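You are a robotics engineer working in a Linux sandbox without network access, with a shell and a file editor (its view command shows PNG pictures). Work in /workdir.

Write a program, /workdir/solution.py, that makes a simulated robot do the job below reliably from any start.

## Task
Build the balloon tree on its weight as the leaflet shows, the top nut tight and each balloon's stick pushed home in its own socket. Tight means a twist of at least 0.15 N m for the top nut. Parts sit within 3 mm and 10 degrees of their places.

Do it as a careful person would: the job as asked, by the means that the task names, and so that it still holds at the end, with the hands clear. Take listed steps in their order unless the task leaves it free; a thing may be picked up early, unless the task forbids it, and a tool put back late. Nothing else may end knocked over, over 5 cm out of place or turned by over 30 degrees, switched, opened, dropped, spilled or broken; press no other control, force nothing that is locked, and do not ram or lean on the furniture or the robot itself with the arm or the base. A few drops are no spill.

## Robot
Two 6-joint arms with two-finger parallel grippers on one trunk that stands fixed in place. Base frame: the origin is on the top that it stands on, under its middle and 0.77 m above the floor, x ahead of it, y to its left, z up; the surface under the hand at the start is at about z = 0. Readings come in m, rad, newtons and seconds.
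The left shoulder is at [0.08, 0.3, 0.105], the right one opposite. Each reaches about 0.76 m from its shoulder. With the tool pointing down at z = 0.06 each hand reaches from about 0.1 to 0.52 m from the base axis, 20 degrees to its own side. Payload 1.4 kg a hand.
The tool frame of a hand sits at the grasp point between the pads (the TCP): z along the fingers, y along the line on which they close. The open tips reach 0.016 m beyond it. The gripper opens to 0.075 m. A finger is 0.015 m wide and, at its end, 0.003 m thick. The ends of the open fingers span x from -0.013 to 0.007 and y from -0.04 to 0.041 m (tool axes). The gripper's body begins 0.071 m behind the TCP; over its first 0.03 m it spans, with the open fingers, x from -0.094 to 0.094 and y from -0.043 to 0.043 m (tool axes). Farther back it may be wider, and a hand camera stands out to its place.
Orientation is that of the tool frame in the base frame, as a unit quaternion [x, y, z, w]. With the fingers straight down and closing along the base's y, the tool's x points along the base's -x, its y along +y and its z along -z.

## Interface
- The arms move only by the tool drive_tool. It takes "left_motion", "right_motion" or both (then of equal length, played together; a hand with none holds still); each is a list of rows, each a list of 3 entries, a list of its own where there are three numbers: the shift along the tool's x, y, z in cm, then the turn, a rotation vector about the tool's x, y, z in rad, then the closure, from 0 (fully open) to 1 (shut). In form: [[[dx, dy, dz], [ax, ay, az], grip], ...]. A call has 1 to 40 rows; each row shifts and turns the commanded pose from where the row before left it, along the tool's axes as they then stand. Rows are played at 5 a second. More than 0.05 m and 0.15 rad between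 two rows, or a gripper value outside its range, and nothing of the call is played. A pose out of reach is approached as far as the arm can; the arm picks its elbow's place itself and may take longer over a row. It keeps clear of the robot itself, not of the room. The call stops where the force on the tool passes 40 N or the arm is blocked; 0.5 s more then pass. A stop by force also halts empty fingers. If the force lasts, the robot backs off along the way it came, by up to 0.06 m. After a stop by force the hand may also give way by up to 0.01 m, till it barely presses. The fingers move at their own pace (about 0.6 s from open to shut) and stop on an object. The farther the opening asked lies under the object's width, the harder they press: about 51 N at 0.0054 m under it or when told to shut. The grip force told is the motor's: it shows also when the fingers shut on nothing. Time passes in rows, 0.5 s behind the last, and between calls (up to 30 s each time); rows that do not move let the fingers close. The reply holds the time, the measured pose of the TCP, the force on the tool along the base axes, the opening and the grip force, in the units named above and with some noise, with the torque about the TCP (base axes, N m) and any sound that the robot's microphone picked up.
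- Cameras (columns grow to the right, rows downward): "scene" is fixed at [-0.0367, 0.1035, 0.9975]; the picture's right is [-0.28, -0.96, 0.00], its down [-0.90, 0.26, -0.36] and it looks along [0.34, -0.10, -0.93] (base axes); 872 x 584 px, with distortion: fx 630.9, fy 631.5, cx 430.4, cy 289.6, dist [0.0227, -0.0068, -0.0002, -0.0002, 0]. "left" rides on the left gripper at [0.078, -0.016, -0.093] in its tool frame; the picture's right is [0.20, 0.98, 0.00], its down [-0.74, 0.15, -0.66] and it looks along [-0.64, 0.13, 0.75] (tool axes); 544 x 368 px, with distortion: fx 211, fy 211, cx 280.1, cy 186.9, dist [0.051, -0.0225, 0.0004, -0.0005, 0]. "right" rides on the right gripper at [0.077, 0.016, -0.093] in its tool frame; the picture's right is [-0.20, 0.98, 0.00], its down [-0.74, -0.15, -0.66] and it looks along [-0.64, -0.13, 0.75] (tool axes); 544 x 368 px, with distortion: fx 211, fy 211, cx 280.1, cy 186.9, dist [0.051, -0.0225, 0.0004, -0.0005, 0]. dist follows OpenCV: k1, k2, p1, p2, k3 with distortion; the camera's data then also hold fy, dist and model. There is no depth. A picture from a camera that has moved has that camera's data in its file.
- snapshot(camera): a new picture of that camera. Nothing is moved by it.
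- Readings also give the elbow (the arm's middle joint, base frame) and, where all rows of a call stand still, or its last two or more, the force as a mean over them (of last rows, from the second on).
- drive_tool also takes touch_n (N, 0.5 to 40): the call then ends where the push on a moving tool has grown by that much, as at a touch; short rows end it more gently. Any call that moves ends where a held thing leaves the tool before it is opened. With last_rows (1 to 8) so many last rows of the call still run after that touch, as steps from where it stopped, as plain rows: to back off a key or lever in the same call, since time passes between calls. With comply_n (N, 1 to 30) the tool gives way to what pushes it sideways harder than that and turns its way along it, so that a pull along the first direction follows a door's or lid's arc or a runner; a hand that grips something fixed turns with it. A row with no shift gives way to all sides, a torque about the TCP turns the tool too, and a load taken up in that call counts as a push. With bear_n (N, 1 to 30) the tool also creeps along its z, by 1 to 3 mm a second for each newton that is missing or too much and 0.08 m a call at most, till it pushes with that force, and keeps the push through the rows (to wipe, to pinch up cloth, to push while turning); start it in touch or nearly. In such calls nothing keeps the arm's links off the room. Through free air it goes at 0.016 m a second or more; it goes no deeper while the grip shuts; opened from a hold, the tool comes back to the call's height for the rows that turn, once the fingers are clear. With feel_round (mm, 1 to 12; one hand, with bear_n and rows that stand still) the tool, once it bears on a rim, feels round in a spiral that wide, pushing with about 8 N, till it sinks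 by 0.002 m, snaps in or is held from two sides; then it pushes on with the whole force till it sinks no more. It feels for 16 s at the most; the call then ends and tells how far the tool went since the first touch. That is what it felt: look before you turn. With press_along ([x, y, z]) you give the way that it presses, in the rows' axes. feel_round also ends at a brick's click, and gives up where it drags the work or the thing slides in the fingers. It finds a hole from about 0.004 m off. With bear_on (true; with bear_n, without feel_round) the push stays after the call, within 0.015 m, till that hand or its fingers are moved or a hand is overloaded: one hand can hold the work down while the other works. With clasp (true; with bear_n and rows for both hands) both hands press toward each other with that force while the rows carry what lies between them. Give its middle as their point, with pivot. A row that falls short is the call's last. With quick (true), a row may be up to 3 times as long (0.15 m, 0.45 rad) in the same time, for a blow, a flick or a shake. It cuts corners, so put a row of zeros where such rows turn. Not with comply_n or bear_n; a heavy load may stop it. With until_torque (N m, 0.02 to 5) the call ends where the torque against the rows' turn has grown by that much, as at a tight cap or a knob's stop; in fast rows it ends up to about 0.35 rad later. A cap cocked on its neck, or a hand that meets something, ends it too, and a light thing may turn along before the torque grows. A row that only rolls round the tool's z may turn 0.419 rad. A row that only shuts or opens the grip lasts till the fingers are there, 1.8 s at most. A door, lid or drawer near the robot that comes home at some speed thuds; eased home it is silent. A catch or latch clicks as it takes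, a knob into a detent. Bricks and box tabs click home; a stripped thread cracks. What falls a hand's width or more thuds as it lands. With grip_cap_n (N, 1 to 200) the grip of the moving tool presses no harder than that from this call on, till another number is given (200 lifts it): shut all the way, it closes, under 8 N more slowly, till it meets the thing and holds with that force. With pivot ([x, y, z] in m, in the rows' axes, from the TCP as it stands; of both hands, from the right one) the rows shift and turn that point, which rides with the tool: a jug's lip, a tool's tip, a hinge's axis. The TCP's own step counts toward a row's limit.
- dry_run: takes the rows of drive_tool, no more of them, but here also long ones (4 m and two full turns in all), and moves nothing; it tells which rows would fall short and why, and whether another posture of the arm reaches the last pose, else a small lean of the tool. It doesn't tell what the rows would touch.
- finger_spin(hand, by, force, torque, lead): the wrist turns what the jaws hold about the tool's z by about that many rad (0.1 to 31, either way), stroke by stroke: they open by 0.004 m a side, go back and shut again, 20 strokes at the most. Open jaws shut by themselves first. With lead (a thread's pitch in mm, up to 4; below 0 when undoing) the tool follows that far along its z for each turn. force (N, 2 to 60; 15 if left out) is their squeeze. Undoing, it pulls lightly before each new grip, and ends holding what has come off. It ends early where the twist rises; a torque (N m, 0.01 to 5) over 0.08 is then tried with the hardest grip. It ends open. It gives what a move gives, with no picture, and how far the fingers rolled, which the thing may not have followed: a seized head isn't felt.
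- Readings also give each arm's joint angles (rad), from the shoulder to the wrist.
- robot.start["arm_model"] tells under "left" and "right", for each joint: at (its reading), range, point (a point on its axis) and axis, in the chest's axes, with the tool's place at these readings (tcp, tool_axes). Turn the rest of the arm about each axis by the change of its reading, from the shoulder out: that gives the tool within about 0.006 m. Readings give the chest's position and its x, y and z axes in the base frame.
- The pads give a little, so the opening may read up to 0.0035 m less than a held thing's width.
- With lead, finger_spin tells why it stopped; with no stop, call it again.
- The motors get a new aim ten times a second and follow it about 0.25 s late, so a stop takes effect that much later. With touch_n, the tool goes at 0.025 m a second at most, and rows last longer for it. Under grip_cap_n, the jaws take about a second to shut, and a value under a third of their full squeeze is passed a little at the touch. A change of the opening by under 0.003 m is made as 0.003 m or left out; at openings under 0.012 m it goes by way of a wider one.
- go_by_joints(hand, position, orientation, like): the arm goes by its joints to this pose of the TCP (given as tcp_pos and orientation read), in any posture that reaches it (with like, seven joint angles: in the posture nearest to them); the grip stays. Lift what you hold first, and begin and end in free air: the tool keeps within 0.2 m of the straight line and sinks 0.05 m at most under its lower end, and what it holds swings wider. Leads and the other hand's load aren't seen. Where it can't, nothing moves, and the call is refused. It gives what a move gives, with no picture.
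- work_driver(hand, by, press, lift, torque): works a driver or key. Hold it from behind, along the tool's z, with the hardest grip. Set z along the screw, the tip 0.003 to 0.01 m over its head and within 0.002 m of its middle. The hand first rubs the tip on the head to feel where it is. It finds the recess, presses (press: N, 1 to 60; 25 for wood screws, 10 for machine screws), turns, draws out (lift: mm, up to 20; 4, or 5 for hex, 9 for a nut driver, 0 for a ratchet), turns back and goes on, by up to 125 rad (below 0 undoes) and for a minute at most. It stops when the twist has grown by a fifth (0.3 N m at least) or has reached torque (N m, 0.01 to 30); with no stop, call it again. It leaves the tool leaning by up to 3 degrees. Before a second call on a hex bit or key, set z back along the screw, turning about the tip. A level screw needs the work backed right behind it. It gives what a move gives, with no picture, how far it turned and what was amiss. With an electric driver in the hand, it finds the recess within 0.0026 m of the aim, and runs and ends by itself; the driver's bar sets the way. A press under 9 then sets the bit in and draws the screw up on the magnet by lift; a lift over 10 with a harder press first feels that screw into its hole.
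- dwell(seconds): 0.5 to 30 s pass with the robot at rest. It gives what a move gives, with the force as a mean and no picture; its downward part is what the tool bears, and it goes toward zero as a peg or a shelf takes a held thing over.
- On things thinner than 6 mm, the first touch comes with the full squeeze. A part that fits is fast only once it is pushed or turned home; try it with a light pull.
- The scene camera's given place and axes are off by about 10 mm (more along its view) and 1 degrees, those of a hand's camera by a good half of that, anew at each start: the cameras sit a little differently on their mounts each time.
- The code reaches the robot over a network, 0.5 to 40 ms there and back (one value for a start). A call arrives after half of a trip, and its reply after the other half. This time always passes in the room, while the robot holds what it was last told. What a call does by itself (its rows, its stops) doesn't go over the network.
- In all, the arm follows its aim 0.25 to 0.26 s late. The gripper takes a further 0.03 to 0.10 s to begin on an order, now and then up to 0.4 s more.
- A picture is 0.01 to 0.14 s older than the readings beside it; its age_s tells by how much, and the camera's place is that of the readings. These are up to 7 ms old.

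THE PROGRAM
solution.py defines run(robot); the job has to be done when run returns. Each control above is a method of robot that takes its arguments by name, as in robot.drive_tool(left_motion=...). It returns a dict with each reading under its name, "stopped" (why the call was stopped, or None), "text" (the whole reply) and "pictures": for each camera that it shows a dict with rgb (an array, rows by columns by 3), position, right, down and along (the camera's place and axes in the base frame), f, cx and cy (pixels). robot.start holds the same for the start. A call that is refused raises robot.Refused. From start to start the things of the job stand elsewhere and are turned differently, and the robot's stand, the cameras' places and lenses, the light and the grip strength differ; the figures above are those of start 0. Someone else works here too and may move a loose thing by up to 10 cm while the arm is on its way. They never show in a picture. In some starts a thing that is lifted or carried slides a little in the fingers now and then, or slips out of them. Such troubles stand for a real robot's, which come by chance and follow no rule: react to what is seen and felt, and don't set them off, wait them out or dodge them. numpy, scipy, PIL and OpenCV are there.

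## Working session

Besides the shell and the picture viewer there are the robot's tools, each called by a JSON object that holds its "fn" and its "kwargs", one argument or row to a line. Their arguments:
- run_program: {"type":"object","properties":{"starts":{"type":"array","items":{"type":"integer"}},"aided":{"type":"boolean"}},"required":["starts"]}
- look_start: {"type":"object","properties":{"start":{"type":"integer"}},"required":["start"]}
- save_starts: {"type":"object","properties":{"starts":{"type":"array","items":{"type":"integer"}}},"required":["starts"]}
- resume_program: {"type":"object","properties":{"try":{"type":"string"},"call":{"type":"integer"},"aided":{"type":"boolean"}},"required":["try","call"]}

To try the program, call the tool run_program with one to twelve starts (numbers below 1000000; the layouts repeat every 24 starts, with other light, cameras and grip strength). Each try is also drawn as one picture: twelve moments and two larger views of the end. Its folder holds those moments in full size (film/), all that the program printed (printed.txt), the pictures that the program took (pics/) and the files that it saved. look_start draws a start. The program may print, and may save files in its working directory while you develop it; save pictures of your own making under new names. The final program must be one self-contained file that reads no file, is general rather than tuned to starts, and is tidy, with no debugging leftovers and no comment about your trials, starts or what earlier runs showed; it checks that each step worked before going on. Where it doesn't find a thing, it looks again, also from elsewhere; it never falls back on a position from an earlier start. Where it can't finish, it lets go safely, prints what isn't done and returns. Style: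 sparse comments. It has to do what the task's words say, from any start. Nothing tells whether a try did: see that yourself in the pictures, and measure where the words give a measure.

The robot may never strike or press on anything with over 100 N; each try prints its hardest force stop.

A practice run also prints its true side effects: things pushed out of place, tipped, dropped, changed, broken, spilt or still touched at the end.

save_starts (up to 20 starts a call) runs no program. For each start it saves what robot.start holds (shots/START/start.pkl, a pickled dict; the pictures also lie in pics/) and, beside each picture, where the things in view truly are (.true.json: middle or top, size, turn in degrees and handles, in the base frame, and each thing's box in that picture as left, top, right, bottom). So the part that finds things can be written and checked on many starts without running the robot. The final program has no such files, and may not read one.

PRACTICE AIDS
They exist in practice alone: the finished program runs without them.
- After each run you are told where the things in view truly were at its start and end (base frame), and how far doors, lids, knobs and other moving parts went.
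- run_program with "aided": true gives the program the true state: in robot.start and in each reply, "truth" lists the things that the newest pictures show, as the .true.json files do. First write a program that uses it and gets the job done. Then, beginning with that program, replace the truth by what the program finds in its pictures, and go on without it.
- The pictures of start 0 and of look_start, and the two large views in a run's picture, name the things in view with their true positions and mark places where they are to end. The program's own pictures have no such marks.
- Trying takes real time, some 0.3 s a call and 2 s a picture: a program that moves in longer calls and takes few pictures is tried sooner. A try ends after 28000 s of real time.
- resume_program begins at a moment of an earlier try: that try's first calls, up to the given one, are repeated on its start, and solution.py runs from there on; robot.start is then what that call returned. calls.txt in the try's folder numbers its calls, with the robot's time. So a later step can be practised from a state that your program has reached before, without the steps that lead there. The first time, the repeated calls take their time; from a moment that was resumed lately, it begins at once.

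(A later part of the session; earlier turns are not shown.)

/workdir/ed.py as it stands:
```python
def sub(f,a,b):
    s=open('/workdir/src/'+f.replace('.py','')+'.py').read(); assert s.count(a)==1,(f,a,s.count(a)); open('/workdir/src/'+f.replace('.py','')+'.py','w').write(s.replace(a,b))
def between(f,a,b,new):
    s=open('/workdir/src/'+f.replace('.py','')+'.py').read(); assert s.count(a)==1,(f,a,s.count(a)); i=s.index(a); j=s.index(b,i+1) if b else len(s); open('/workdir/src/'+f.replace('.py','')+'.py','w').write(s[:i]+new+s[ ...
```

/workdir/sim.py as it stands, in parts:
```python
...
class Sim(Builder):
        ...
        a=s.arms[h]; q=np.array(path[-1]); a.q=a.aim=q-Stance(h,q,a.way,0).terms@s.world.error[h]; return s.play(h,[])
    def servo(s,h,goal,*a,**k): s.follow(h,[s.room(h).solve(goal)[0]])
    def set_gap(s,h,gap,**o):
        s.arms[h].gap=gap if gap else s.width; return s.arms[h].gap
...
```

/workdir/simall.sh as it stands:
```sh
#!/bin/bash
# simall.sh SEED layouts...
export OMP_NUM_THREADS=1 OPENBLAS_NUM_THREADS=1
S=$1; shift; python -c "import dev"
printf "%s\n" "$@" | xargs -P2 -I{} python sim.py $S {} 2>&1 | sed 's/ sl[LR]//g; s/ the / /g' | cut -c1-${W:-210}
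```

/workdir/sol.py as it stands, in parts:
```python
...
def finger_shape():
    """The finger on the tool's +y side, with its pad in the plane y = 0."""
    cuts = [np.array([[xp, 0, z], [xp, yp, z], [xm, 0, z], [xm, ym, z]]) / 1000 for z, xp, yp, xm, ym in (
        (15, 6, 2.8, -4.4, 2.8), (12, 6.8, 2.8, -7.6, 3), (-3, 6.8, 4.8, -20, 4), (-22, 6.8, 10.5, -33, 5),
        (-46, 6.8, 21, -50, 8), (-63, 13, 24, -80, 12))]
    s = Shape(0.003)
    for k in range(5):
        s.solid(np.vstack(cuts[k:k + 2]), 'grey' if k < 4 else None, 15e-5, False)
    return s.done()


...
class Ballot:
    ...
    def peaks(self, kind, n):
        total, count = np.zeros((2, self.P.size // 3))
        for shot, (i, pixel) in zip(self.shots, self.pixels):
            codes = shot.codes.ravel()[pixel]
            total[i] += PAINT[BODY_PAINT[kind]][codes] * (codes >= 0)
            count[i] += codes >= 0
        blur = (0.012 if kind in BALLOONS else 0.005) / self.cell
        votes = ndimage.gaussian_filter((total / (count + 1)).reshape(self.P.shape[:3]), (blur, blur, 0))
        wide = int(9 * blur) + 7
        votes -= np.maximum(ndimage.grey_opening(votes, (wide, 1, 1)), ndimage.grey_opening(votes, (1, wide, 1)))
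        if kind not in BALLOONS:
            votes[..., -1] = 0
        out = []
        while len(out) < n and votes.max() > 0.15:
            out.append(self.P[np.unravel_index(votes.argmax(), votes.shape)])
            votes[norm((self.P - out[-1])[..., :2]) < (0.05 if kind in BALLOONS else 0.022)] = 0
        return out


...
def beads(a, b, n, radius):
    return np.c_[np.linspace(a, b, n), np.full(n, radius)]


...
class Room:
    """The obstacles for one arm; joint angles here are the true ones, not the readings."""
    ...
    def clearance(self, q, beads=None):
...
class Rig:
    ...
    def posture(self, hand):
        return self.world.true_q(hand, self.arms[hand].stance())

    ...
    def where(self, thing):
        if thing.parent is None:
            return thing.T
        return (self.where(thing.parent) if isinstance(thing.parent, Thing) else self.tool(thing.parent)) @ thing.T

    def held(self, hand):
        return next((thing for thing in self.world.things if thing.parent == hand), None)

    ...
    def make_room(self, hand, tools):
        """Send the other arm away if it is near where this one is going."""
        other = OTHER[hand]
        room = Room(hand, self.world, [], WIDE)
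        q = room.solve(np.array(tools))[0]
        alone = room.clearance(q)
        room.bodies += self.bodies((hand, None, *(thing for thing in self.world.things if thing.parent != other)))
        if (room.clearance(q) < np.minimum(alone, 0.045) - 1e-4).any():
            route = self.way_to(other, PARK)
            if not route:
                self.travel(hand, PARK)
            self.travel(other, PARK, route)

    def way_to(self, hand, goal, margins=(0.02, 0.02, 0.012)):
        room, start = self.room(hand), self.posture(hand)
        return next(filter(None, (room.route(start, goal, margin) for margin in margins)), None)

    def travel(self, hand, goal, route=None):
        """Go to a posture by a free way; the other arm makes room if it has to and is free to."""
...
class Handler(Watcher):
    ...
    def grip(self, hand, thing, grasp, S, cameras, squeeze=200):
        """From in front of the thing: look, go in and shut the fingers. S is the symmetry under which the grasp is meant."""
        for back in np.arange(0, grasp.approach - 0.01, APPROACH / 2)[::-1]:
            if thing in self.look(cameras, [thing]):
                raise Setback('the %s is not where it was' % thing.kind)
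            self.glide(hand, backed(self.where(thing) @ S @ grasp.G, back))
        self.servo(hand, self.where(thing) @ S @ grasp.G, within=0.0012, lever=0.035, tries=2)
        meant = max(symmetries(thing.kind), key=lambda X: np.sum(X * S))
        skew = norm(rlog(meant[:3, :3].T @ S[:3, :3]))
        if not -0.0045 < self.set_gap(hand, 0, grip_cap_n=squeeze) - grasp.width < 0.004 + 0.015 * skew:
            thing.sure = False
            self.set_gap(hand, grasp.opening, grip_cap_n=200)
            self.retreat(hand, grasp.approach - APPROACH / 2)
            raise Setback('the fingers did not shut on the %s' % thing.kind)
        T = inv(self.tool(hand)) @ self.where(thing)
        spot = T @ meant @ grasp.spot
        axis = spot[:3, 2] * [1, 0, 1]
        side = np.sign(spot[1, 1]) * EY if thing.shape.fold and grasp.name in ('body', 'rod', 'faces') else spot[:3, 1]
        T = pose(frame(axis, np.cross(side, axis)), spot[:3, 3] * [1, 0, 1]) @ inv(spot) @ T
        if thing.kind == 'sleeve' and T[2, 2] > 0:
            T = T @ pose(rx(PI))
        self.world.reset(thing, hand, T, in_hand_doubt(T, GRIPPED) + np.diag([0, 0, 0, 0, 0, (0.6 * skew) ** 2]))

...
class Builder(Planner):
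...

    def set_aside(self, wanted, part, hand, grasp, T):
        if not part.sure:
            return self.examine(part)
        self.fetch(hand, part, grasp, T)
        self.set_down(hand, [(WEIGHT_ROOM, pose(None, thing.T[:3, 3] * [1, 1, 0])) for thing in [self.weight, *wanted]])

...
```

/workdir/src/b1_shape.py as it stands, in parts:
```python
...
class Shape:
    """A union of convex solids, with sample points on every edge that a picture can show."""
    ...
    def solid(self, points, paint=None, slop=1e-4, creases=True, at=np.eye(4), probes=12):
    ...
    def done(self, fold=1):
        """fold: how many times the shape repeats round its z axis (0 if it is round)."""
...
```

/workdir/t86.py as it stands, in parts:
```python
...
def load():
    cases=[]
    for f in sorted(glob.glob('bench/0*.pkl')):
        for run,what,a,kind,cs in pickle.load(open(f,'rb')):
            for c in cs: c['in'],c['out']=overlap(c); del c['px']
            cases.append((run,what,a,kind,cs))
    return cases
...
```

View /workdir/v/a.png

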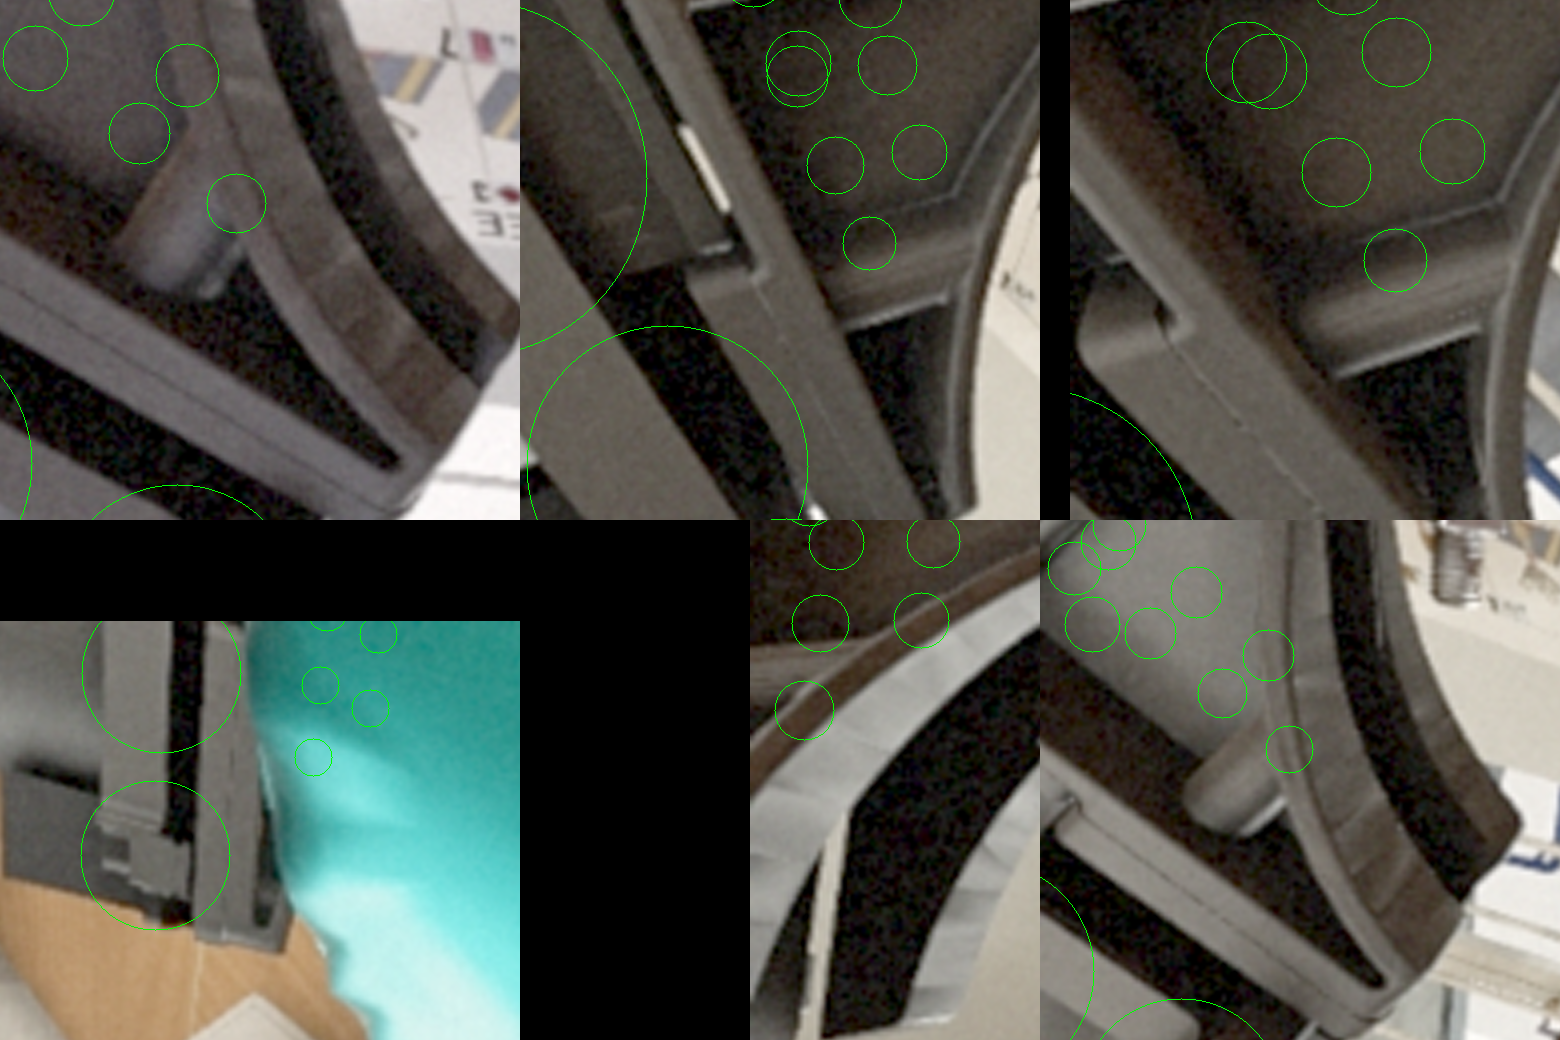

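```bash
cd /workdir && cat > /tmp/e2.py <<'EOF'
import sys; sys.path.insert(0,'/workdir')
from ed import *
sub('g_room',"""    out = []
    for z, back, thick in cuts:""","""    out = [beads([-0.066, 0.005, -0.052], [-0.088, 0.005, -0.055], 3, 0.005)]
    for z, back, thick in cuts:""")
sub('c_models',"""(-46, 6.8, 21, -50, 8), (-63, 13, 24, -80, 12))]
    s = Shape(0.003)
    for k in range(5):
        s.solid(np.vstack(cuts[k:k + 2]), 'grey' if k < 4 else None, 15e-5, False)
    return s.done()""","""(-46, 6.8, 21, -50, 8), (-52, 9, 22, -92, 10), (-63, 13, 24, -92, 12))]
    s = Shape(0.003)
    for k in range(4):
        s.solid(np.vstack(cuts[k:k + 2]), 'grey', 15e-5, False)
    return s.solid(np.vstack(cuts[4:])).done()""")
sub('h_arms',"""        other = OTHER[hand]
        room = Room(hand, self.world, [], WIDE)
""","""        other, load = OTHER[hand], self.held(hand)
        room = Room(hand, self.world, [], WIDE, load and (load.shape, load.T))
""")
sub('h_arms',"""        room, start = self.room(hand), self.posture(hand)
        return next(""","""        room, start = self.room(hand), self.posture(hand)
        if room.clearance(goal)[0] < -0.004:
            return None
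        return next(""")
sub('k_job',"""        self.servo(hand, self.where(thing) @ S @ grasp.G, within=0.0012, lever=0.035, tries=2)
""","""        miss = self.servo(hand, self.where(thing) @ S @ grasp.G, within=0.0012, lever=0.035, tries=2)
""")
sub('k_job',"        if not -0.0045 < self.set_gap(","        if miss > 0.007 or not -0.0045 < self.set_gap(")
sub('m_build',"    def set_aside(","    def set_aside(")
EOF
python /tmp/e2.py; grep -n "def solid" -A22 src/b1_shape.py; sed -i 's/    def servo(s,h,goal,\*a,\*\*k): s.follow(h,\[s.room(h).solve(goal)\[0\]\])/    def servo(s,h,goal,*a,**k): s.follow(h,[s.room(h).solve(goal)[0]]); return 0/' sim.py; time ./simall.sh 4 $(seq 0 15)
```

```text
59:    def solid(self, points, paint=None, slop=1e-4, creases=True, at=np.eye(4), probes=12):
60-        points = apply(at, points)
61-        hull = ConvexHull(points)
62-        planes = hull.equations[np.unique(hull.equations.round(5), axis=0, return_index=True)[1]]
63-        corners = points[hull.vertices]
64-        middle = (corners.min(0) + corners.max(0)) / 2
65-        self.solids.append((planes, middle, norm(corners - middle).max(), corners))
66-        self.paints.append(PAINTS.index(paint or 'any'))
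67-        for p in spread_out(corners, probes if paint else 0):
68-            inward = unit(corners.mean(0) - p)
69-            self.probe([p + inward * (0.002 + 2 * slop)], -inward, paint)
70-        for i, others in enumerate(hull.neighbors if paint else []):
71-            for k, j in enumerate(others):
72-                n1, n2 = hull.equations[i, :3], hull.equations[j, :3]
73-                if j > i and n1 @ n2 < 0.99999:
74-                    a, b = points[np.delete(hull.simplices[i], k)]
75-                    self.edge(a, b, n1, n2, creases and n1 @ n2 < 0.6, paint, slop)
76-        return self
77-
78-    def outline(self, points, normal, paint, closed=True, slop=1e-4, at=np.eye(4)):
79-        """A hole's rim or a printed line; the paint lies to the right, seen against the normal."""
80-        points, normal = apply(at, points), at[:3, :3] @ normal
81-        ends = np.roll(points, -1, 0) if closed else points[1:]
1  [243  37  21 h boL huR huR nuR puL h puR h stR teL h piR h piR h h teL |  cpu42
0  [260 -40  -0 h boL huR DOWN:sleeve z13 huR nuR puR stL h puR piR h teL h piR h h teL |  cpu63
2  [252  28  -9 boR huL huL nuR stL h puL h puR piR teL h h teL h piR |  cpu36
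3  [200 -20  150 boR huL huL nuR puL h puR h h stL teR piL teR piL |  cpu36
4  [260  40  -15 boR huR huL nuR puR puL DOWN:teal z31 stL piR h piR h h teL h h teL~ |  cpu47
5  [300  80  -15 boR huL huL nuR puL stL h h puR teL h piR h piR h h teL |  cpu46
6  [260 -20  -30 boR huR h huL nuL puL stL h h puR piR teL h piR h h teL~ |  cpu50
7  [240 -20  -180 boR huL huR h nuL puR h puR stL teR piL piL h teR |  cpu41
8  [220  20  -0 boR huR huR nuR h puL stL h puR piR h teL h piR h teL |  cpu39
9  [278 -84  -9 boR huR huR nuR puL h puR h h stL h piR piR teL h teR~ |  cpu47
10  [267 -15  -16 boR huR huR nuR stL puL h puL piR teL h h teL piR |  cpu41
11  [220 -40  0 boR huR huR nuL puR stL h puL h piR piR teL h h teL |  cpu41
12  [260 -40  -30 boR huR huR nuR puL stL h h puR piR teL piR h teR~ |  cpu42
13  [220 -40  0 boR huR huR nuR puR h puR h h stL h piR piR teL DOWN:teal z19 h teR~ |  cpu42
14  [200 -20  150 boR huL huL nuL stL h puL DOWN:pink z31 h puR h teR piL h piL h teR |  cpu45
15  [280  40  -0 boR huR huR nuR h puR h puR stL piR teL h piR h h teL |  cpu37
real	6m0.483s
user	11m37.604s
sys	0m6.821s
```

{"fn": "run_program", "kwargs": {
  "starts": [17,23,25,26,27,28,29,31,32,33],
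  "aided": true
}}

```text
start 17: the program ran to its end; ended at 1699 s after 1251 calls; force stops 0; side effects: none; picture: runs/041_start17/film.png
truly, at the start (base frame, m): balloon weight middle [0.312, 0.009, 0.064], turned -91.0 degrees; pegged bow middle [0.333, -0.323, 0.017], turned -6.0 degrees; spacer sleeve middle [0.294, -0.174, 0.03], turned -9.0 degrees; four-socket hub middle [0.38, -0.181, 0.032], turned -90.0 degrees; spacer sleeve middle [0.44, -0.125, 0.012], turned -157.0 degrees; two-socket hub middle [0.211, -0.339, 0.014], turned 151.0 degrees; pink heart balloon middle [0.269, 0.309, 0.073], turned -90.0 degrees; pink heart balloon middle [0.342, 0.167, 0.073], turned -90.0 degrees; teal round balloon middle [0.198, 0.273, 0.076], turned -90.0 degrees; teal round balloon middle [0.492, -0.059, 0.014], turned 6.0 degrees; purple heart balloon middle [0.198, 0.166, 0.073], turned -90.0 degrees; purple heart balloon middle [0.341, 0.275, 0.073], turned -90.0 degrees; gold star balloon middle [0.415, 0.309, 0.07], turned -88.0 degrees; top nut middle [0.285, -0.224, 0.031], turned 86.0 degrees; balloon block middle [0.308, 0.237, 0.011], turned -90.0 degrees; hub board middle [0.305, -0.218, 0.009], turned -90.0 degrees
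truly, at the end (base frame, m): balloon weight middle [0.189, 0.024, 0.064], turned 13.0 degrees; pegged bow middle [0.2, -0.023, 0.042], turned 79.0 degrees; spacer sleeve middle [0.189, 0.025, 0.046], turned 4.0 degrees; four-socket hub middle [0.189, 0.024, 0.072], turned -78.0 degrees; spacer sleeve middle [0.189, 0.024, 0.087], turned -74.0 degrees; two-socket hub middle [0.189, 0.024, 0.111], turned -172.0 degrees; pink heart balloon middle [0.149, -0.038, 0.11], turned -2.0 degrees; pink heart balloon middle [0.251, -0.016, 0.109], turned -146.0 degrees; teal round balloon middle [0.125, 0.066, 0.111], turned -148.0 degrees; teal round balloon middle [0.231, 0.088, 0.112], turned -4.0 degrees; purple heart balloon middle [0.25, 0.031, 0.162], turned -168.0 degrees; purple heart balloon middle [0.128, 0.014, 0.162], turned 12.0 degrees; gold star balloon middle [0.188, 0.026, 0.198], turned 15.0 degrees; top nut middle [0.189, 0.024, 0.134], turned -94.0 degrees; hair roller middle [0.25, -0.754, 0.133], turned -180.0 degrees; hair roller middle [0.3, -0.754, 0.133], turned -180.0 degrees
Setback: the left arm was held up
Setback: the fingers did not shut on the nut
undone [] #1233 t1699 cpu 129 rss 289

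start 23: the program ran to its end; ended at 1419 s after 968 calls; force stops 0; side effects: none; picture: runs/041_start23/film.png
truly, at the start (base frame, m): balloon weight middle [0.258, -0.026, 0.064], turned 9.0 degrees; pegged bow middle [0.316, -0.401, 0.018], turned -53.0 degrees; spacer sleeve middle [0.299, -0.287, 0.03], turned -138.0 degrees; four-socket hub middle [0.38, -0.231, 0.032], turned -90.0 degrees; spacer sleeve middle [0.414, -0.289, 0.03], turned 45.0 degrees; two-socket hub middle [0.275, -0.198, 0.03], turned 90.0 degrees; pink heart balloon middle [0.271, 0.267, 0.073], turned -90.0 degrees; pink heart balloon middle [0.343, 0.124, 0.073], turned -90.0 degrees; teal round balloon middle [0.165, 0.172, 0.034], turned 81.0 degrees; teal round balloon middle [0.417, 0.16, 0.076], turned -90.0 degrees; purple heart balloon middle [0.2, 0.123, 0.073], turned -92.0 degrees; purple heart balloon middle [0.343, 0.233, 0.073], turned -90.0 degrees; gold star balloon middle [0.42, 0.267, 0.07], turned -90.0 degrees; top nut middle [0.228, -0.383, 0.013], turned -130.0 degrees; hub board middle [0.305, -0.268, 0.009], turned -90.0 degrees; balloon block middle [0.31, 0.196, 0.011], turned -90.0 degrees
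truly, at the end (base frame, m): balloon weight middle [0.258, -0.026, 0.064], turned 9.0 degrees; pegged bow middle [0.266, -0.074, 0.042], turned -172.0 degrees; spacer sleeve middle [0.258, -0.026, 0.087], turned 160.0 degrees; four-socket hub middle [0.258, -0.026, 0.072], turned -85.0 degrees; spacer sleeve middle [0.258, -0.026, 0.046], turned -15.0 degrees; two-socket hub middle [0.258, -0.026, 0.111], turned 7.0 degrees; pink heart balloon middle [0.314, -0.074, 0.109], turned -153.0 degrees; pink heart balloon middle [0.21, -0.082, 0.109], turned -17.0 degrees; teal round balloon middle [0.307, 0.032, 0.111], turned 163.0 degrees; teal round balloon middle [0.2, 0.024, 0.111], turned -153.0 degrees; purple heart balloon middle [0.32, -0.018, 0.161], turned 166.0 degrees; purple heart balloon middle [0.196, -0.033, 0.161], turned 165.0 degrees; gold star balloon middle [0.257, -0.023, 0.198], turned 11.0 degrees; top nut middle [0.258, -0.026, 0.134], turned -42.0 degrees; hub board middle [0.306, -0.268, 0.009], turned -90.0 degrees; hair roller middle [0.25, -0.804, 0.133], turned -180.0 degrees
undone [] #965 t1419 cpu 117 rss 318

start 25: the program ran to its end; ended at 1535 s after 1043 calls; force stops 0; side effects: none; picture: runs/041_start25/film.png
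truly, at the start (base frame, m): balloon weight middle [0.243, 0.037, 0.064], turned 21.0 degrees; pegged bow middle [0.244, -0.319, 0.02], turned 79.0 degrees; spacer sleeve middle [0.351, -0.222, 0.03], turned 69.0 degrees; four-socket hub middle [0.385, -0.123, 0.032], turned -87.0 degrees; spacer sleeve middle [0.39, 0.013, 0.012], turned 105.0 degrees; two-socket hub middle [0.268, -0.172, 0.031], turned 20.0 degrees; pink heart balloon middle [0.259, 0.365, 0.073], turned -87.0 degrees; pink heart balloon middle [0.34, 0.225, 0.073], turned -29.0 degrees; teal round balloon middle [0.189, 0.325, 0.076], turned -87.0 degrees; teal round balloon middle [0.409, 0.261, 0.076], turned -87.0 degrees; purple heart balloon middle [0.183, 0.144, 0.011], turned 110.0 degrees; purple heart balloon middle [0.333, 0.334, 0.073], turned -101.0 degrees; gold star balloon middle [0.406, 0.371, 0.07], turned -87.0 degrees; top nut middle [0.299, -0.277, 0.013], turned -27.0 degrees; balloon block middle [0.301, 0.294, 0.011], turned -87.0 degrees; hub board middle [0.313, -0.164, 0.009], turned -87.0 degrees
truly, at the end (base frame, m): balloon weight middle [0.244, 0.037, 0.064], turned 21.0 degrees; four-socket hub middle [0.244, 0.037, 0.072], turned -70.0 degrees; spacer sleeve middle [0.244, 0.038, 0.087], turned 46.0 degrees; two-socket hub middle [0.244, 0.037, 0.111], turned 19.0 degrees; pink heart balloon middle [0.311, 0.006, 0.109], turned -139.0 degrees; pink heart balloon middle [0.212, -0.03, 0.109], turned -2.0 degrees; teal round balloon middle [0.175, 0.07, 0.112], turned 38.0 degrees; teal round balloon middle [0.277, 0.106, 0.111], turned -3.0 degrees; purple heart balloon middle [0.185, 0.016, 0.161], turned 177.0 degrees; purple heart balloon middle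 [0.302, 0.056, 0.162], turned 18.0 degrees; gold star balloon middle [0.244, 0.034, 0.198], turned -159.0 degrees; top nut middle [0.244, 0.037, 0.134], turned -100.0 degrees; hair roller middle [0.25, -0.704, 0.133], turned -180.0 degrees; hair roller middle [0.3, -0.704, 0.133], turned -180.0 degrees; hair roller middle [0.35, -0.704, 0.133], turned -180.0 degrees; sand satin eyeshadow palette lid middle [0.265, -0.784, 0.205], turned to -0.0 degrees (shut 0.0, open 115.0)
truly, parts that move: white drawer unit top drawer slides from 0 (shut) to 250 (open) mm: 0 at the start, 0 to 0 on the way, 0 at the end; sand satin eyeshadow palette lid turns from 0 (shut) to 115 (open) degrees: -0 at the start, -0 to -0 on the way, -0 at the end
Setback: the sleeve is not where it was
Setback: the left arm was held up
undone [] #1039 t1535 cpu 118 rss 309

start 26: the program ran to its end; ended at 2074 s after 1704 calls; force stops 0; side effects: none; picture: runs/041_start26/film.png
truly, at the start (base frame, m): balloon weight middle [0.252, 0.028, 0.064], turned -9.0 degrees; pegged bow middle [0.229, -0.318, 0.016], turned 63.0 degrees; spacer sleeve middle [0.254, -0.146, 0.03], turned -49.0 degrees; four-socket hub middle [0.38, -0.181, 0.032], turned -90.0 degrees; spacer sleeve middle [0.386, -0.297, 0.03], turned -2.0 degrees; two-socket hub middle [0.31, -0.197, 0.031], turned -67.0 degrees; pink heart balloon middle [0.272, 0.316, 0.073], turned -91.0 degrees; pink heart balloon middle [0.344, 0.175, 0.073], turned -90.0 degrees; teal round balloon middle [0.199, 0.283, 0.076], turned -90.0 degrees; teal round balloon middle [0.416, 0.208, 0.076], turned -88.0 degrees; purple heart balloon middle [0.2, 0.175, 0.073], turned -90.0 degrees; purple heart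 balloon middle [0.344, 0.283, 0.073], turned -90.0 degrees; gold star balloon middle [0.471, 0.365, 0.012], turned -173.0 degrees; top nut middle [0.339, -0.327, 0.013], turned -107.0 degrees; balloon block middle [0.31, 0.246, 0.011], turned -90.0 degrees; hub board middle [0.305, -0.218, 0.009], turned -90.0 degrees
truly, at the end (base frame, m): balloon weight middle [0.209, -0.017, 0.064], turned -28.0 degrees; pegged bow middle [0.187, -0.059, 0.042], turned -93.0 degrees; spacer sleeve middle [0.209, -0.018, 0.046], turned -157.0 degrees; four-socket hub middle [0.209, -0.017, 0.072], turned -30.0 degrees; spacer sleeve middle [0.21, -0.017, 0.087], turned 82.0 degrees; two-socket hub middle [0.209, -0.017, 0.111], turned -33.0 degrees; pink heart balloon middle [0.228, -0.088, 0.109], turned 172.0 degrees; pink heart balloon middle [0.138, -0.035, 0.109], turned -53.0 degrees; teal round balloon middle [0.19, 0.057, 0.111], turned -9.0 degrees; teal round balloon middle [0.283, 0.002, 0.111], turned -53.0 degrees; purple heart balloon middle [0.262, -0.051, 0.161], turned -54.0 degrees; purple heart balloon middle [0.158, 0.018, 0.161], turned 159.0 degrees; gold star balloon middle [0.211, -0.014, 0.198], turned 153.0 degrees; top nut middle [0.209, -0.017, 0.134], turned -160.0 degrees; hair roller middle [0.25, -0.754, 0.133], turned -180.0 degrees; hair roller middle [0.3, -0.754, 0.133], turned -180.0 degrees
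truly, parts that move: white drawer unit top drawer slides from 0 (shut) to 250 (open) mm: 0 at the start, 0 to 0 on the way, 0 at the end
Setback: the hub2 is not where it was
Setback: the nut is not tight
Setback: the nut is not tight
Setback: the fingers did not shut on the nut
undone [] #1703 t2074 cpu 124 rss 328

start 27: the program ran to its end; ended at 1742 s after 1219 calls; force stops 0; side effects: none; picture: runs/041_start27/film.png
truly, at the start (base frame, m): balloon weight middle [0.371, 0.0, 0.064], turned -166.0 degrees; pegged bow middle [0.23, -0.263, 0.025], turned -90.0 degrees; spacer sleeve middle [0.235, -0.194, 0.03], turned 77.0 degrees; four-socket hub middle [0.38, -0.181, 0.032], turned -90.0 degrees; spacer sleeve middle [0.443, -0.237, 0.012], turned 152.0 degrees; two-socket hub middle [0.298, -0.149, 0.03], turned 91.0 degrees; pink heart balloon middle [0.274, 0.306, 0.073], turned -88.0 degrees; pink heart balloon middle [0.351, 0.164, 0.073], turned -88.0 degrees; teal round balloon middle [0.204, 0.268, 0.076], turned -88.0 degrees; teal round balloon middle [0.423, 0.201, 0.076], turned -88.0 degrees; purple heart balloon middle [0.207, 0.161, 0.073], turned -88.0 degrees; purple heart balloon middle [0.348, 0.274, 0.073], turned -88.0 degrees; gold star balloon middle [0.449, 0.351, 0.021], turned 145.0 degrees; top nut middle [0.257, -0.148, 0.031], turned -5.0 degrees; balloon block middle [0.315, 0.236, 0.011], turned -88.0 degrees; hub board middle [0.305, -0.218, 0.009], turned -90.0 degrees
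truly, at the end (base frame, m): balloon weight middle [0.251, -0.019, 0.064], turned 177.0 degrees; pegged bow middle [0.253, 0.028, 0.042], turned 15.0 degrees; spacer sleeve middle [0.251, -0.02, 0.046], turned 111.0 degrees; four-socket hub middle [0.251, -0.019, 0.072], turned -94.0 degrees; spacer sleeve middle [0.251, -0.019, 0.087], turned -123.0 degrees; two-socket hub middle [0.251, -0.019, 0.111], turned -7.0 degrees; pink heart balloon middle [0.202, 0.036, 0.109], turned -162.0 degrees; pink heart balloon middle [0.306, 0.03, 0.109], turned -26.0 degrees; teal round balloon middle [0.302, -0.076, 0.111], turned -161.0 degrees; teal round balloon middle [0.193, -0.069, 0.111], turned 154.0 degrees; purple heart balloon middle [0.19, -0.011, 0.162], turned 170.0 degrees; purple heart balloon middle [0.313, -0.027, 0.161], turned -166.0 degrees; gold star balloon middle [0.251, -0.016, 0.198], turned 175.0 degrees; top nut middle [0.251, -0.019, 0.134], turned 147.0 degrees; hair roller middle [0.25, -0.754, 0.133], turned -180.0 degrees; hair roller middle [0.3, -0.754, 0.133], turned -180.0 degrees
truly, parts that move: white drawer unit top drawer slides from 0 (shut) to 250 (open) mm: 0 at the start, 0 to 0 on the way, 0 at the end
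Setback: the hub4 is not where it was
Setback: the purple has slid in the fingers
Setback: the right pink heart does not go in
undone [] #1218 t1742 cpu 145 rss 295

start 28: the program ran to its end; ended at 1605 s after 1120 calls; force stops 0; side effects: none; picture: runs/041_start28/film.png
truly, at the start (base frame, m): balloon weight middle [0.329, 0.049, 0.064], turned -13.0 degrees; pegged bow middle [0.235, -0.217, 0.025], turned -87.0 degrees; spacer sleeve middle [0.284, -0.215, 0.03], turned -177.0 degrees; four-socket hub middle [0.38, -0.127, 0.032], turned -87.0 degrees; spacer sleeve middle [0.449, -0.033, 0.012], turned -147.0 degrees; two-socket hub middle [0.303, -0.1, 0.03], turned 79.0 degrees; pink heart balloon middle [0.273, 0.369, 0.073], turned -89.0 degrees; pink heart balloon middle [0.349, 0.223, 0.073], turned -34.0 degrees; teal round balloon middle [0.169, 0.33, 0.021], turned -45.0 degrees; teal round balloon middle [0.417, 0.258, 0.076], turned -90.0 degrees; purple heart balloon middle [0.201, 0.225, 0.073], turned -90.0 degrees; purple heart balloon middle [0.348, 0.333, 0.073], turned -86.0 degrees; gold star balloon middle [0.403, 0.317, 0.034], turned -159.0 degrees; balloon block middle [0.311, 0.296, 0.011], turned -90.0 degrees; hub board middle [0.307, -0.168, 0.009], turned -87.0 degrees; balloon tree leaflet middle [0.617, -0.014, 0.133], turned -83.0 degrees
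truly, at the end (base frame, m): balloon weight middle [0.319, 0.061, 0.064], turned -28.0 degrees; pegged bow middle [0.297, 0.019, 0.042], turned 98.0 degrees; spacer sleeve middle [0.32, 0.061, 0.087], turned -104.0 degrees; four-socket hub middle [0.32, 0.061, 0.072], turned -119.0 degrees; spacer sleeve middle [0.32, 0.062, 0.046], turned 169.0 degrees; two-socket hub middle [0.32, 0.061, 0.111], turned 149.0 degrees; pink heart balloon middle [0.249, 0.041, 0.109], turned -51.0 degrees; pink heart balloon middle [0.34, -0.01, 0.109], turned -7.0 degrees; teal round balloon middle [0.298, 0.135, 0.111], turned 173.0 degrees; teal round balloon middle [0.393, 0.083, 0.111], turned -50.0 degrees; purple heart balloon middle [0.373, 0.029, 0.161], turned -52.0 degrees; purple heart balloon middle [0.267, 0.093, 0.162], turned -28.0 degrees; gold star balloon middle [0.321, 0.064, 0.198], turned -27.0 degrees; top nut middle [0.319, 0.061, 0.134], turned -138.0 degrees; hair roller middle [0.25, -0.704, 0.133], turned -180.0 degrees; hair roller middle [0.3, -0.704, 0.133], turned -180.0 degrees
truly, parts that move: white drawer unit top drawer slides from 0 (shut) to 250 (open) mm: 0 at the start, 0 to 0 on the way, 0 at the end
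Setback: the right arm was held up
Setback: the fingers did not shut on the teal
undone [] #1117 t1605 cpu 131 rss 271

start 29: the program ran to its end; ended at 1515 s after 1078 calls; force stops 0; side effects: none; picture: runs/041_start29/film.png
truly, at the start (base frame, m): balloon weight middle [0.338, 0.057, 0.064], turned 14.0 degrees; pegged bow middle [0.245, -0.195, 0.025], turned -89.0 degrees; spacer sleeve middle [0.237, -0.275, 0.012], turned -51.0 degrees; four-socket hub middle [0.393, -0.11, 0.032], turned -89.0 degrees; spacer sleeve middle [0.392, -0.22, 0.03], turned 57.0 degrees; two-socket hub middle [0.303, -0.145, 0.031], turned 100.0 degrees; pink heart balloon middle [0.28, 0.368, 0.073], turned -91.0 degrees; pink heart balloon middle [0.353, 0.223, 0.073], turned -92.0 degrees; teal round balloon middle [0.207, 0.333, 0.076], turned -91.0 degrees; teal round balloon middle [0.422, 0.254, 0.076], turned -91.0 degrees; purple heart balloon middle [0.176, 0.154, 0.011], turned 2.0 degrees; purple heart balloon middle [0.35, 0.329, 0.073], turned -90.0 degrees; gold star balloon middle [0.425, 0.364, 0.07], turned -91.0 degrees; top nut middle [0.238, -0.113, 0.035], turned -89.0 degrees; balloon block middle [0.316, 0.294, 0.011], turned -91.0 degrees; hub board middle [0.319, -0.148, 0.009], turned -89.0 degrees
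truly, at the end (base frame, m): balloon weight middle [0.305, 0.06, 0.064], turned -42.0 degrees; spacer sleeve middle [0.305, 0.059, 0.087], turned -32.0 degrees; four-socket hub middle [0.305, 0.06, 0.072], turned -134.0 degrees; spacer sleeve middle [0.305, 0.06, 0.046], turned 56.0 degrees; two-socket hub middle [0.305, 0.06, 0.111], turned 134.0 degrees; pink heart balloon middle [0.307, -0.014, 0.109], turned 158.0 degrees; pink heart balloon middle [0.231, 0.058, 0.109], turned -65.0 degrees; teal round balloon middle [0.303, 0.136, 0.111], turned 158.0 degrees; teal round balloon middle [0.382, 0.062, 0.111], turned -66.0 degrees; purple heart balloon middle [0.348, 0.016, 0.161], turned 127.0 degrees; purple heart balloon middle [0.261, 0.103, 0.162], turned -49.0 degrees; gold star balloon middle [0.302, 0.059, 0.198], turned -40.0 degrees; top nut middle [0.305, 0.06, 0.134], turned -130.0 degrees; hair roller middle [0.25, -0.704, 0.133], turned -180.0 degrees; hair roller middle [0.3, -0.704, 0.133], turned -180.0 degrees; hair roller middle [0.35, -0.704, 0.133], turned -180.0 degrees
undone [] #1078 t1514 cpu 119 rss 292

start 31: the program ran to its end; ended at 1516 s after 1073 calls; force stops 0; side effects: none; picture: runs/041_start31/film.png
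truly, at the start (base frame, m): balloon weight middle [0.265, 0.006, 0.064], turned -119.0 degrees; pegged bow middle [0.22, -0.261, 0.025], turned -98.0 degrees; spacer sleeve middle [0.303, -0.353, 0.011], turned -11.0 degrees; four-socket hub middle [0.38, -0.201, 0.032], turned -98.0 degrees; spacer sleeve middle [0.425, -0.028, 0.012], turned 179.0 degrees; two-socket hub middle [0.298, -0.15, 0.03], turned 95.0 degrees; pink heart balloon middle [0.297, 0.315, 0.073], turned -106.0 degrees; pink heart balloon middle [0.357, 0.17, 0.073], turned -97.0 degrees; teal round balloon middle [0.376, 0.373, 0.022], turned -157.0 degrees; teal round balloon middle [0.431, 0.2, 0.076], turned -96.0 degrees; purple heart balloon middle [0.213, 0.178, 0.073], turned -94.0 degrees; purple heart balloon middle [0.364, 0.277, 0.073], turned -94.0 degrees; gold star balloon middle [0.443, 0.308, 0.07], turned -93.0 degrees; top nut middle [0.357, -0.344, 0.013], turned -25.0 degrees; balloon block middle [0.328, 0.243, 0.011], turned -94.0 degrees; hub board middle [0.301, -0.227, 0.009], turned -98.0 degrees
truly, at the end (base frame, m): balloon weight middle [0.224, 0.037, 0.064], turned -3.0 degrees; pegged bow middle [0.222, -0.011, 0.042], turned -48.0 degrees; spacer sleeve middle [0.224, 0.038, 0.087], turned -115.0 degrees; four-socket hub middle [0.224, 0.038, 0.072], turned -95.0 degrees; spacer sleeve middle [0.224, 0.038, 0.046], turned -127.0 degrees; two-socket hub middle [0.224, 0.037, 0.111], turned -7.0 degrees; pink heart balloon middle [0.168, -0.01, 0.109], turned -27.0 degrees; pink heart balloon middle [0.272, -0.019, 0.109], turned -163.0 degrees; teal round balloon middle [0.283, 0.087, 0.111], turned 153.0 degrees; teal round balloon middle [0.175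, 0.096, 0.111], turned 159.0 degrees; purple heart balloon middle [0.285, 0.028, 0.161], turned 8.0 degrees; purple heart balloon middle [0.162, 0.044, 0.161], turned -15.0 degrees; gold star balloon middle [0.222, 0.035, 0.198], turned 175.0 degrees; top nut middle [0.224, 0.037, 0.134], turned 149.0 degrees; hair roller middle [0.25, -0.754, 0.133], turned -180.0 degrees; hair roller middle [0.3, -0.754, 0.133], turned -180.0 degrees
truly, parts that move: white drawer unit top drawer slides from 0 (shut) to 250 (open) mm: 0 at the start, 0 to 0 on the way, 0 at the end
undone [] #1070 t1516 cpu 122 rss 305

start 32: the program ran to its end; ended at 1446 s after 1011 calls; force stops 0; side effects: none; picture: runs/041_start32/film.png
truly, at the start (base frame, m): balloon weight middle [0.247, 0.006, 0.064], turned -15.0 degrees; pegged bow middle [0.229, -0.328, 0.02], turned -70.0 degrees; spacer sleeve middle [0.226, -0.168, 0.03], turned 140.0 degrees; four-socket hub middle [0.382, -0.162, 0.032], turned -87.0 degrees; spacer sleeve middle [0.374, -0.043, 0.012], turned -32.0 degrees; two-socket hub middle [0.316, -0.276, 0.031], turned -142.0 degrees; pink heart balloon middle [0.271, 0.298, 0.073], turned -85.0 degrees; pink heart balloon middle [0.341, 0.158, 0.073], turned -90.0 degrees; teal round balloon middle [0.196, 0.264, 0.076], turned -90.0 degrees; teal round balloon middle [0.485, -0.1, 0.012], turned 1.0 degrees; purple heart balloon middle [0.196, 0.156, 0.073], turned -89.0 degrees; purple heart balloon middle [0.339, 0.266, 0.073], turned -90.0 degrees; gold star balloon middle [0.418, 0.23, 0.034], turned 17.0 degrees; top nut middle [0.229, -0.247, 0.031], turned 6.0 degrees; balloon block middle [0.306, 0.228, 0.011], turned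 -90.0 degrees; hub board middle [0.309, -0.203, 0.009], turned -87.0 degrees
truly, at the end (base frame, m): balloon weight middle [0.247, 0.007, 0.064], turned -15.0 degrees; pegged bow middle [0.235, -0.039, 0.042], turned -63.0 degrees; four-socket hub middle [0.248, 0.007, 0.072], turned -106.0 degrees; spacer sleeve middle [0.247, 0.007, 0.087], turned -68.0 degrees; two-socket hub middle [0.248, 0.006, 0.111], turned 162.0 degrees; pink heart balloon middle [0.183, -0.029, 0.109], turned -38.0 degrees; pink heart balloon middle [0.283, -0.058, 0.109], turned -174.0 degrees; teal round balloon middle [0.211, 0.074, 0.111], turned -174.0 degrees; teal round balloon middle [0.315, 0.044, 0.111], turned 142.0 degrees; purple heart balloon middle [0.306, -0.014, 0.161], turned 175.0 degrees; purple heart balloon middle [0.189, 0.026, 0.161], turned 169.0 degrees; gold star balloon middle [0.248, 0.01, 0.198], turned -12.0 degrees; top nut middle [0.247, 0.007, 0.134], turned -98.0 degrees; hair roller middle [0.25, -0.754, 0.133], turned 180.0 degrees; hair roller middle [0.3, -0.754, 0.133], turned 180.0 degrees; hair roller middle [0.35, -0.754, 0.133], turned 180.0 degrees
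truly, parts that move: white drawer unit top drawer slides from 0 (shut) to 250 (open) mm: 0 at the start, 0 to 0 on the way, 0 at the end
undone [] #1011 t1446 cpu 118 rss 311

start 33: the program ran to its end; ended at 1599 s after 1092 calls; force stops 0; side effects: none; picture: runs/041_start33/film.png
truly, at the start (base frame, m): balloon weight middle [0.278, -0.084, 0.064], turned -9.0 degrees; pegged bow middle [0.23, -0.313, 0.025], turned -90.0 degrees; spacer sleeve middle [0.369, -0.294, 0.03], turned 99.0 degrees; four-socket hub middle [0.38, -0.231, 0.032], turned -90.0 degrees; spacer sleeve middle [0.442, -0.33, 0.012], turned -81.0 degrees; two-socket hub middle [0.294, -0.231, 0.031], turned -90.0 degrees; pink heart balloon middle [0.272, 0.269, 0.073], turned -91.0 degrees; pink heart balloon middle [0.348, 0.124, 0.073], turned -90.0 degrees; teal round balloon middle [0.185, 0.354, 0.012], turned 96.0 degrees; teal round balloon middle [0.446, 0.114, 0.034], turned 76.0 degrees; purple heart balloon middle [0.137, 0.057, 0.011], turned -22.0 degrees; purple heart balloon middle [0.343, 0.233, 0.073], turned -90.0 degrees; gold star balloon middle [0.41, 0.213, 0.034], turned 88.0 degrees; top nut middle [0.325, -0.313, 0.031], turned -22.0 degrees; hub board middle [0.305, -0.268, 0.009], turned -90.0 degrees; balloon block middle [0.31, 0.196, 0.011], turned -90.0 degrees
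truly, at the end (base frame, m): balloon weight middle [0.278, -0.083, 0.064], turned -9.0 degrees; pegged bow middle [0.27, -0.13, 0.042], turned -102.0 degrees; spacer sleeve middle [0.278, -0.083, 0.087], turned 96.0 degrees; four-socket hub middle [0.278, -0.083, 0.072], turned -100.0 degrees; two-socket hub middle [0.278, -0.083, 0.111], turned 168.0 degrees; pink heart balloon middle [0.32, -0.144, 0.109], turned -168.0 degrees; pink heart balloon middle [0.217, -0.125, 0.109], turned -33.0 degrees; teal round balloon middle [0.341, -0.039, 0.111], turned -32.0 degrees; teal round balloon middle [0.235, -0.02, 0.111], turned -169.0 degrees; purple heart balloon middle [0.339, -0.097, 0.161], turned 10.0 degrees; purple heart balloon middle [0.218, -0.071, 0.161], turned -20.0 degrees; gold star balloon middle [0.279, -0.086, 0.198], turned -11.0 degrees; top nut middle [0.278, -0.083, 0.134], turned -106.0 degrees; hub board middle [0.305, -0.268, 0.009], turned -90.0 degrees; hair roller middle [0.25, -0.804, 0.133], turned -180.0 degrees; hair roller middle [0.3, -0.804, 0.133], turned -180.0 degrees
Setback: the sleeve is not where it was
undone [] #1092 t1599 cpu 129 rss 279
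```

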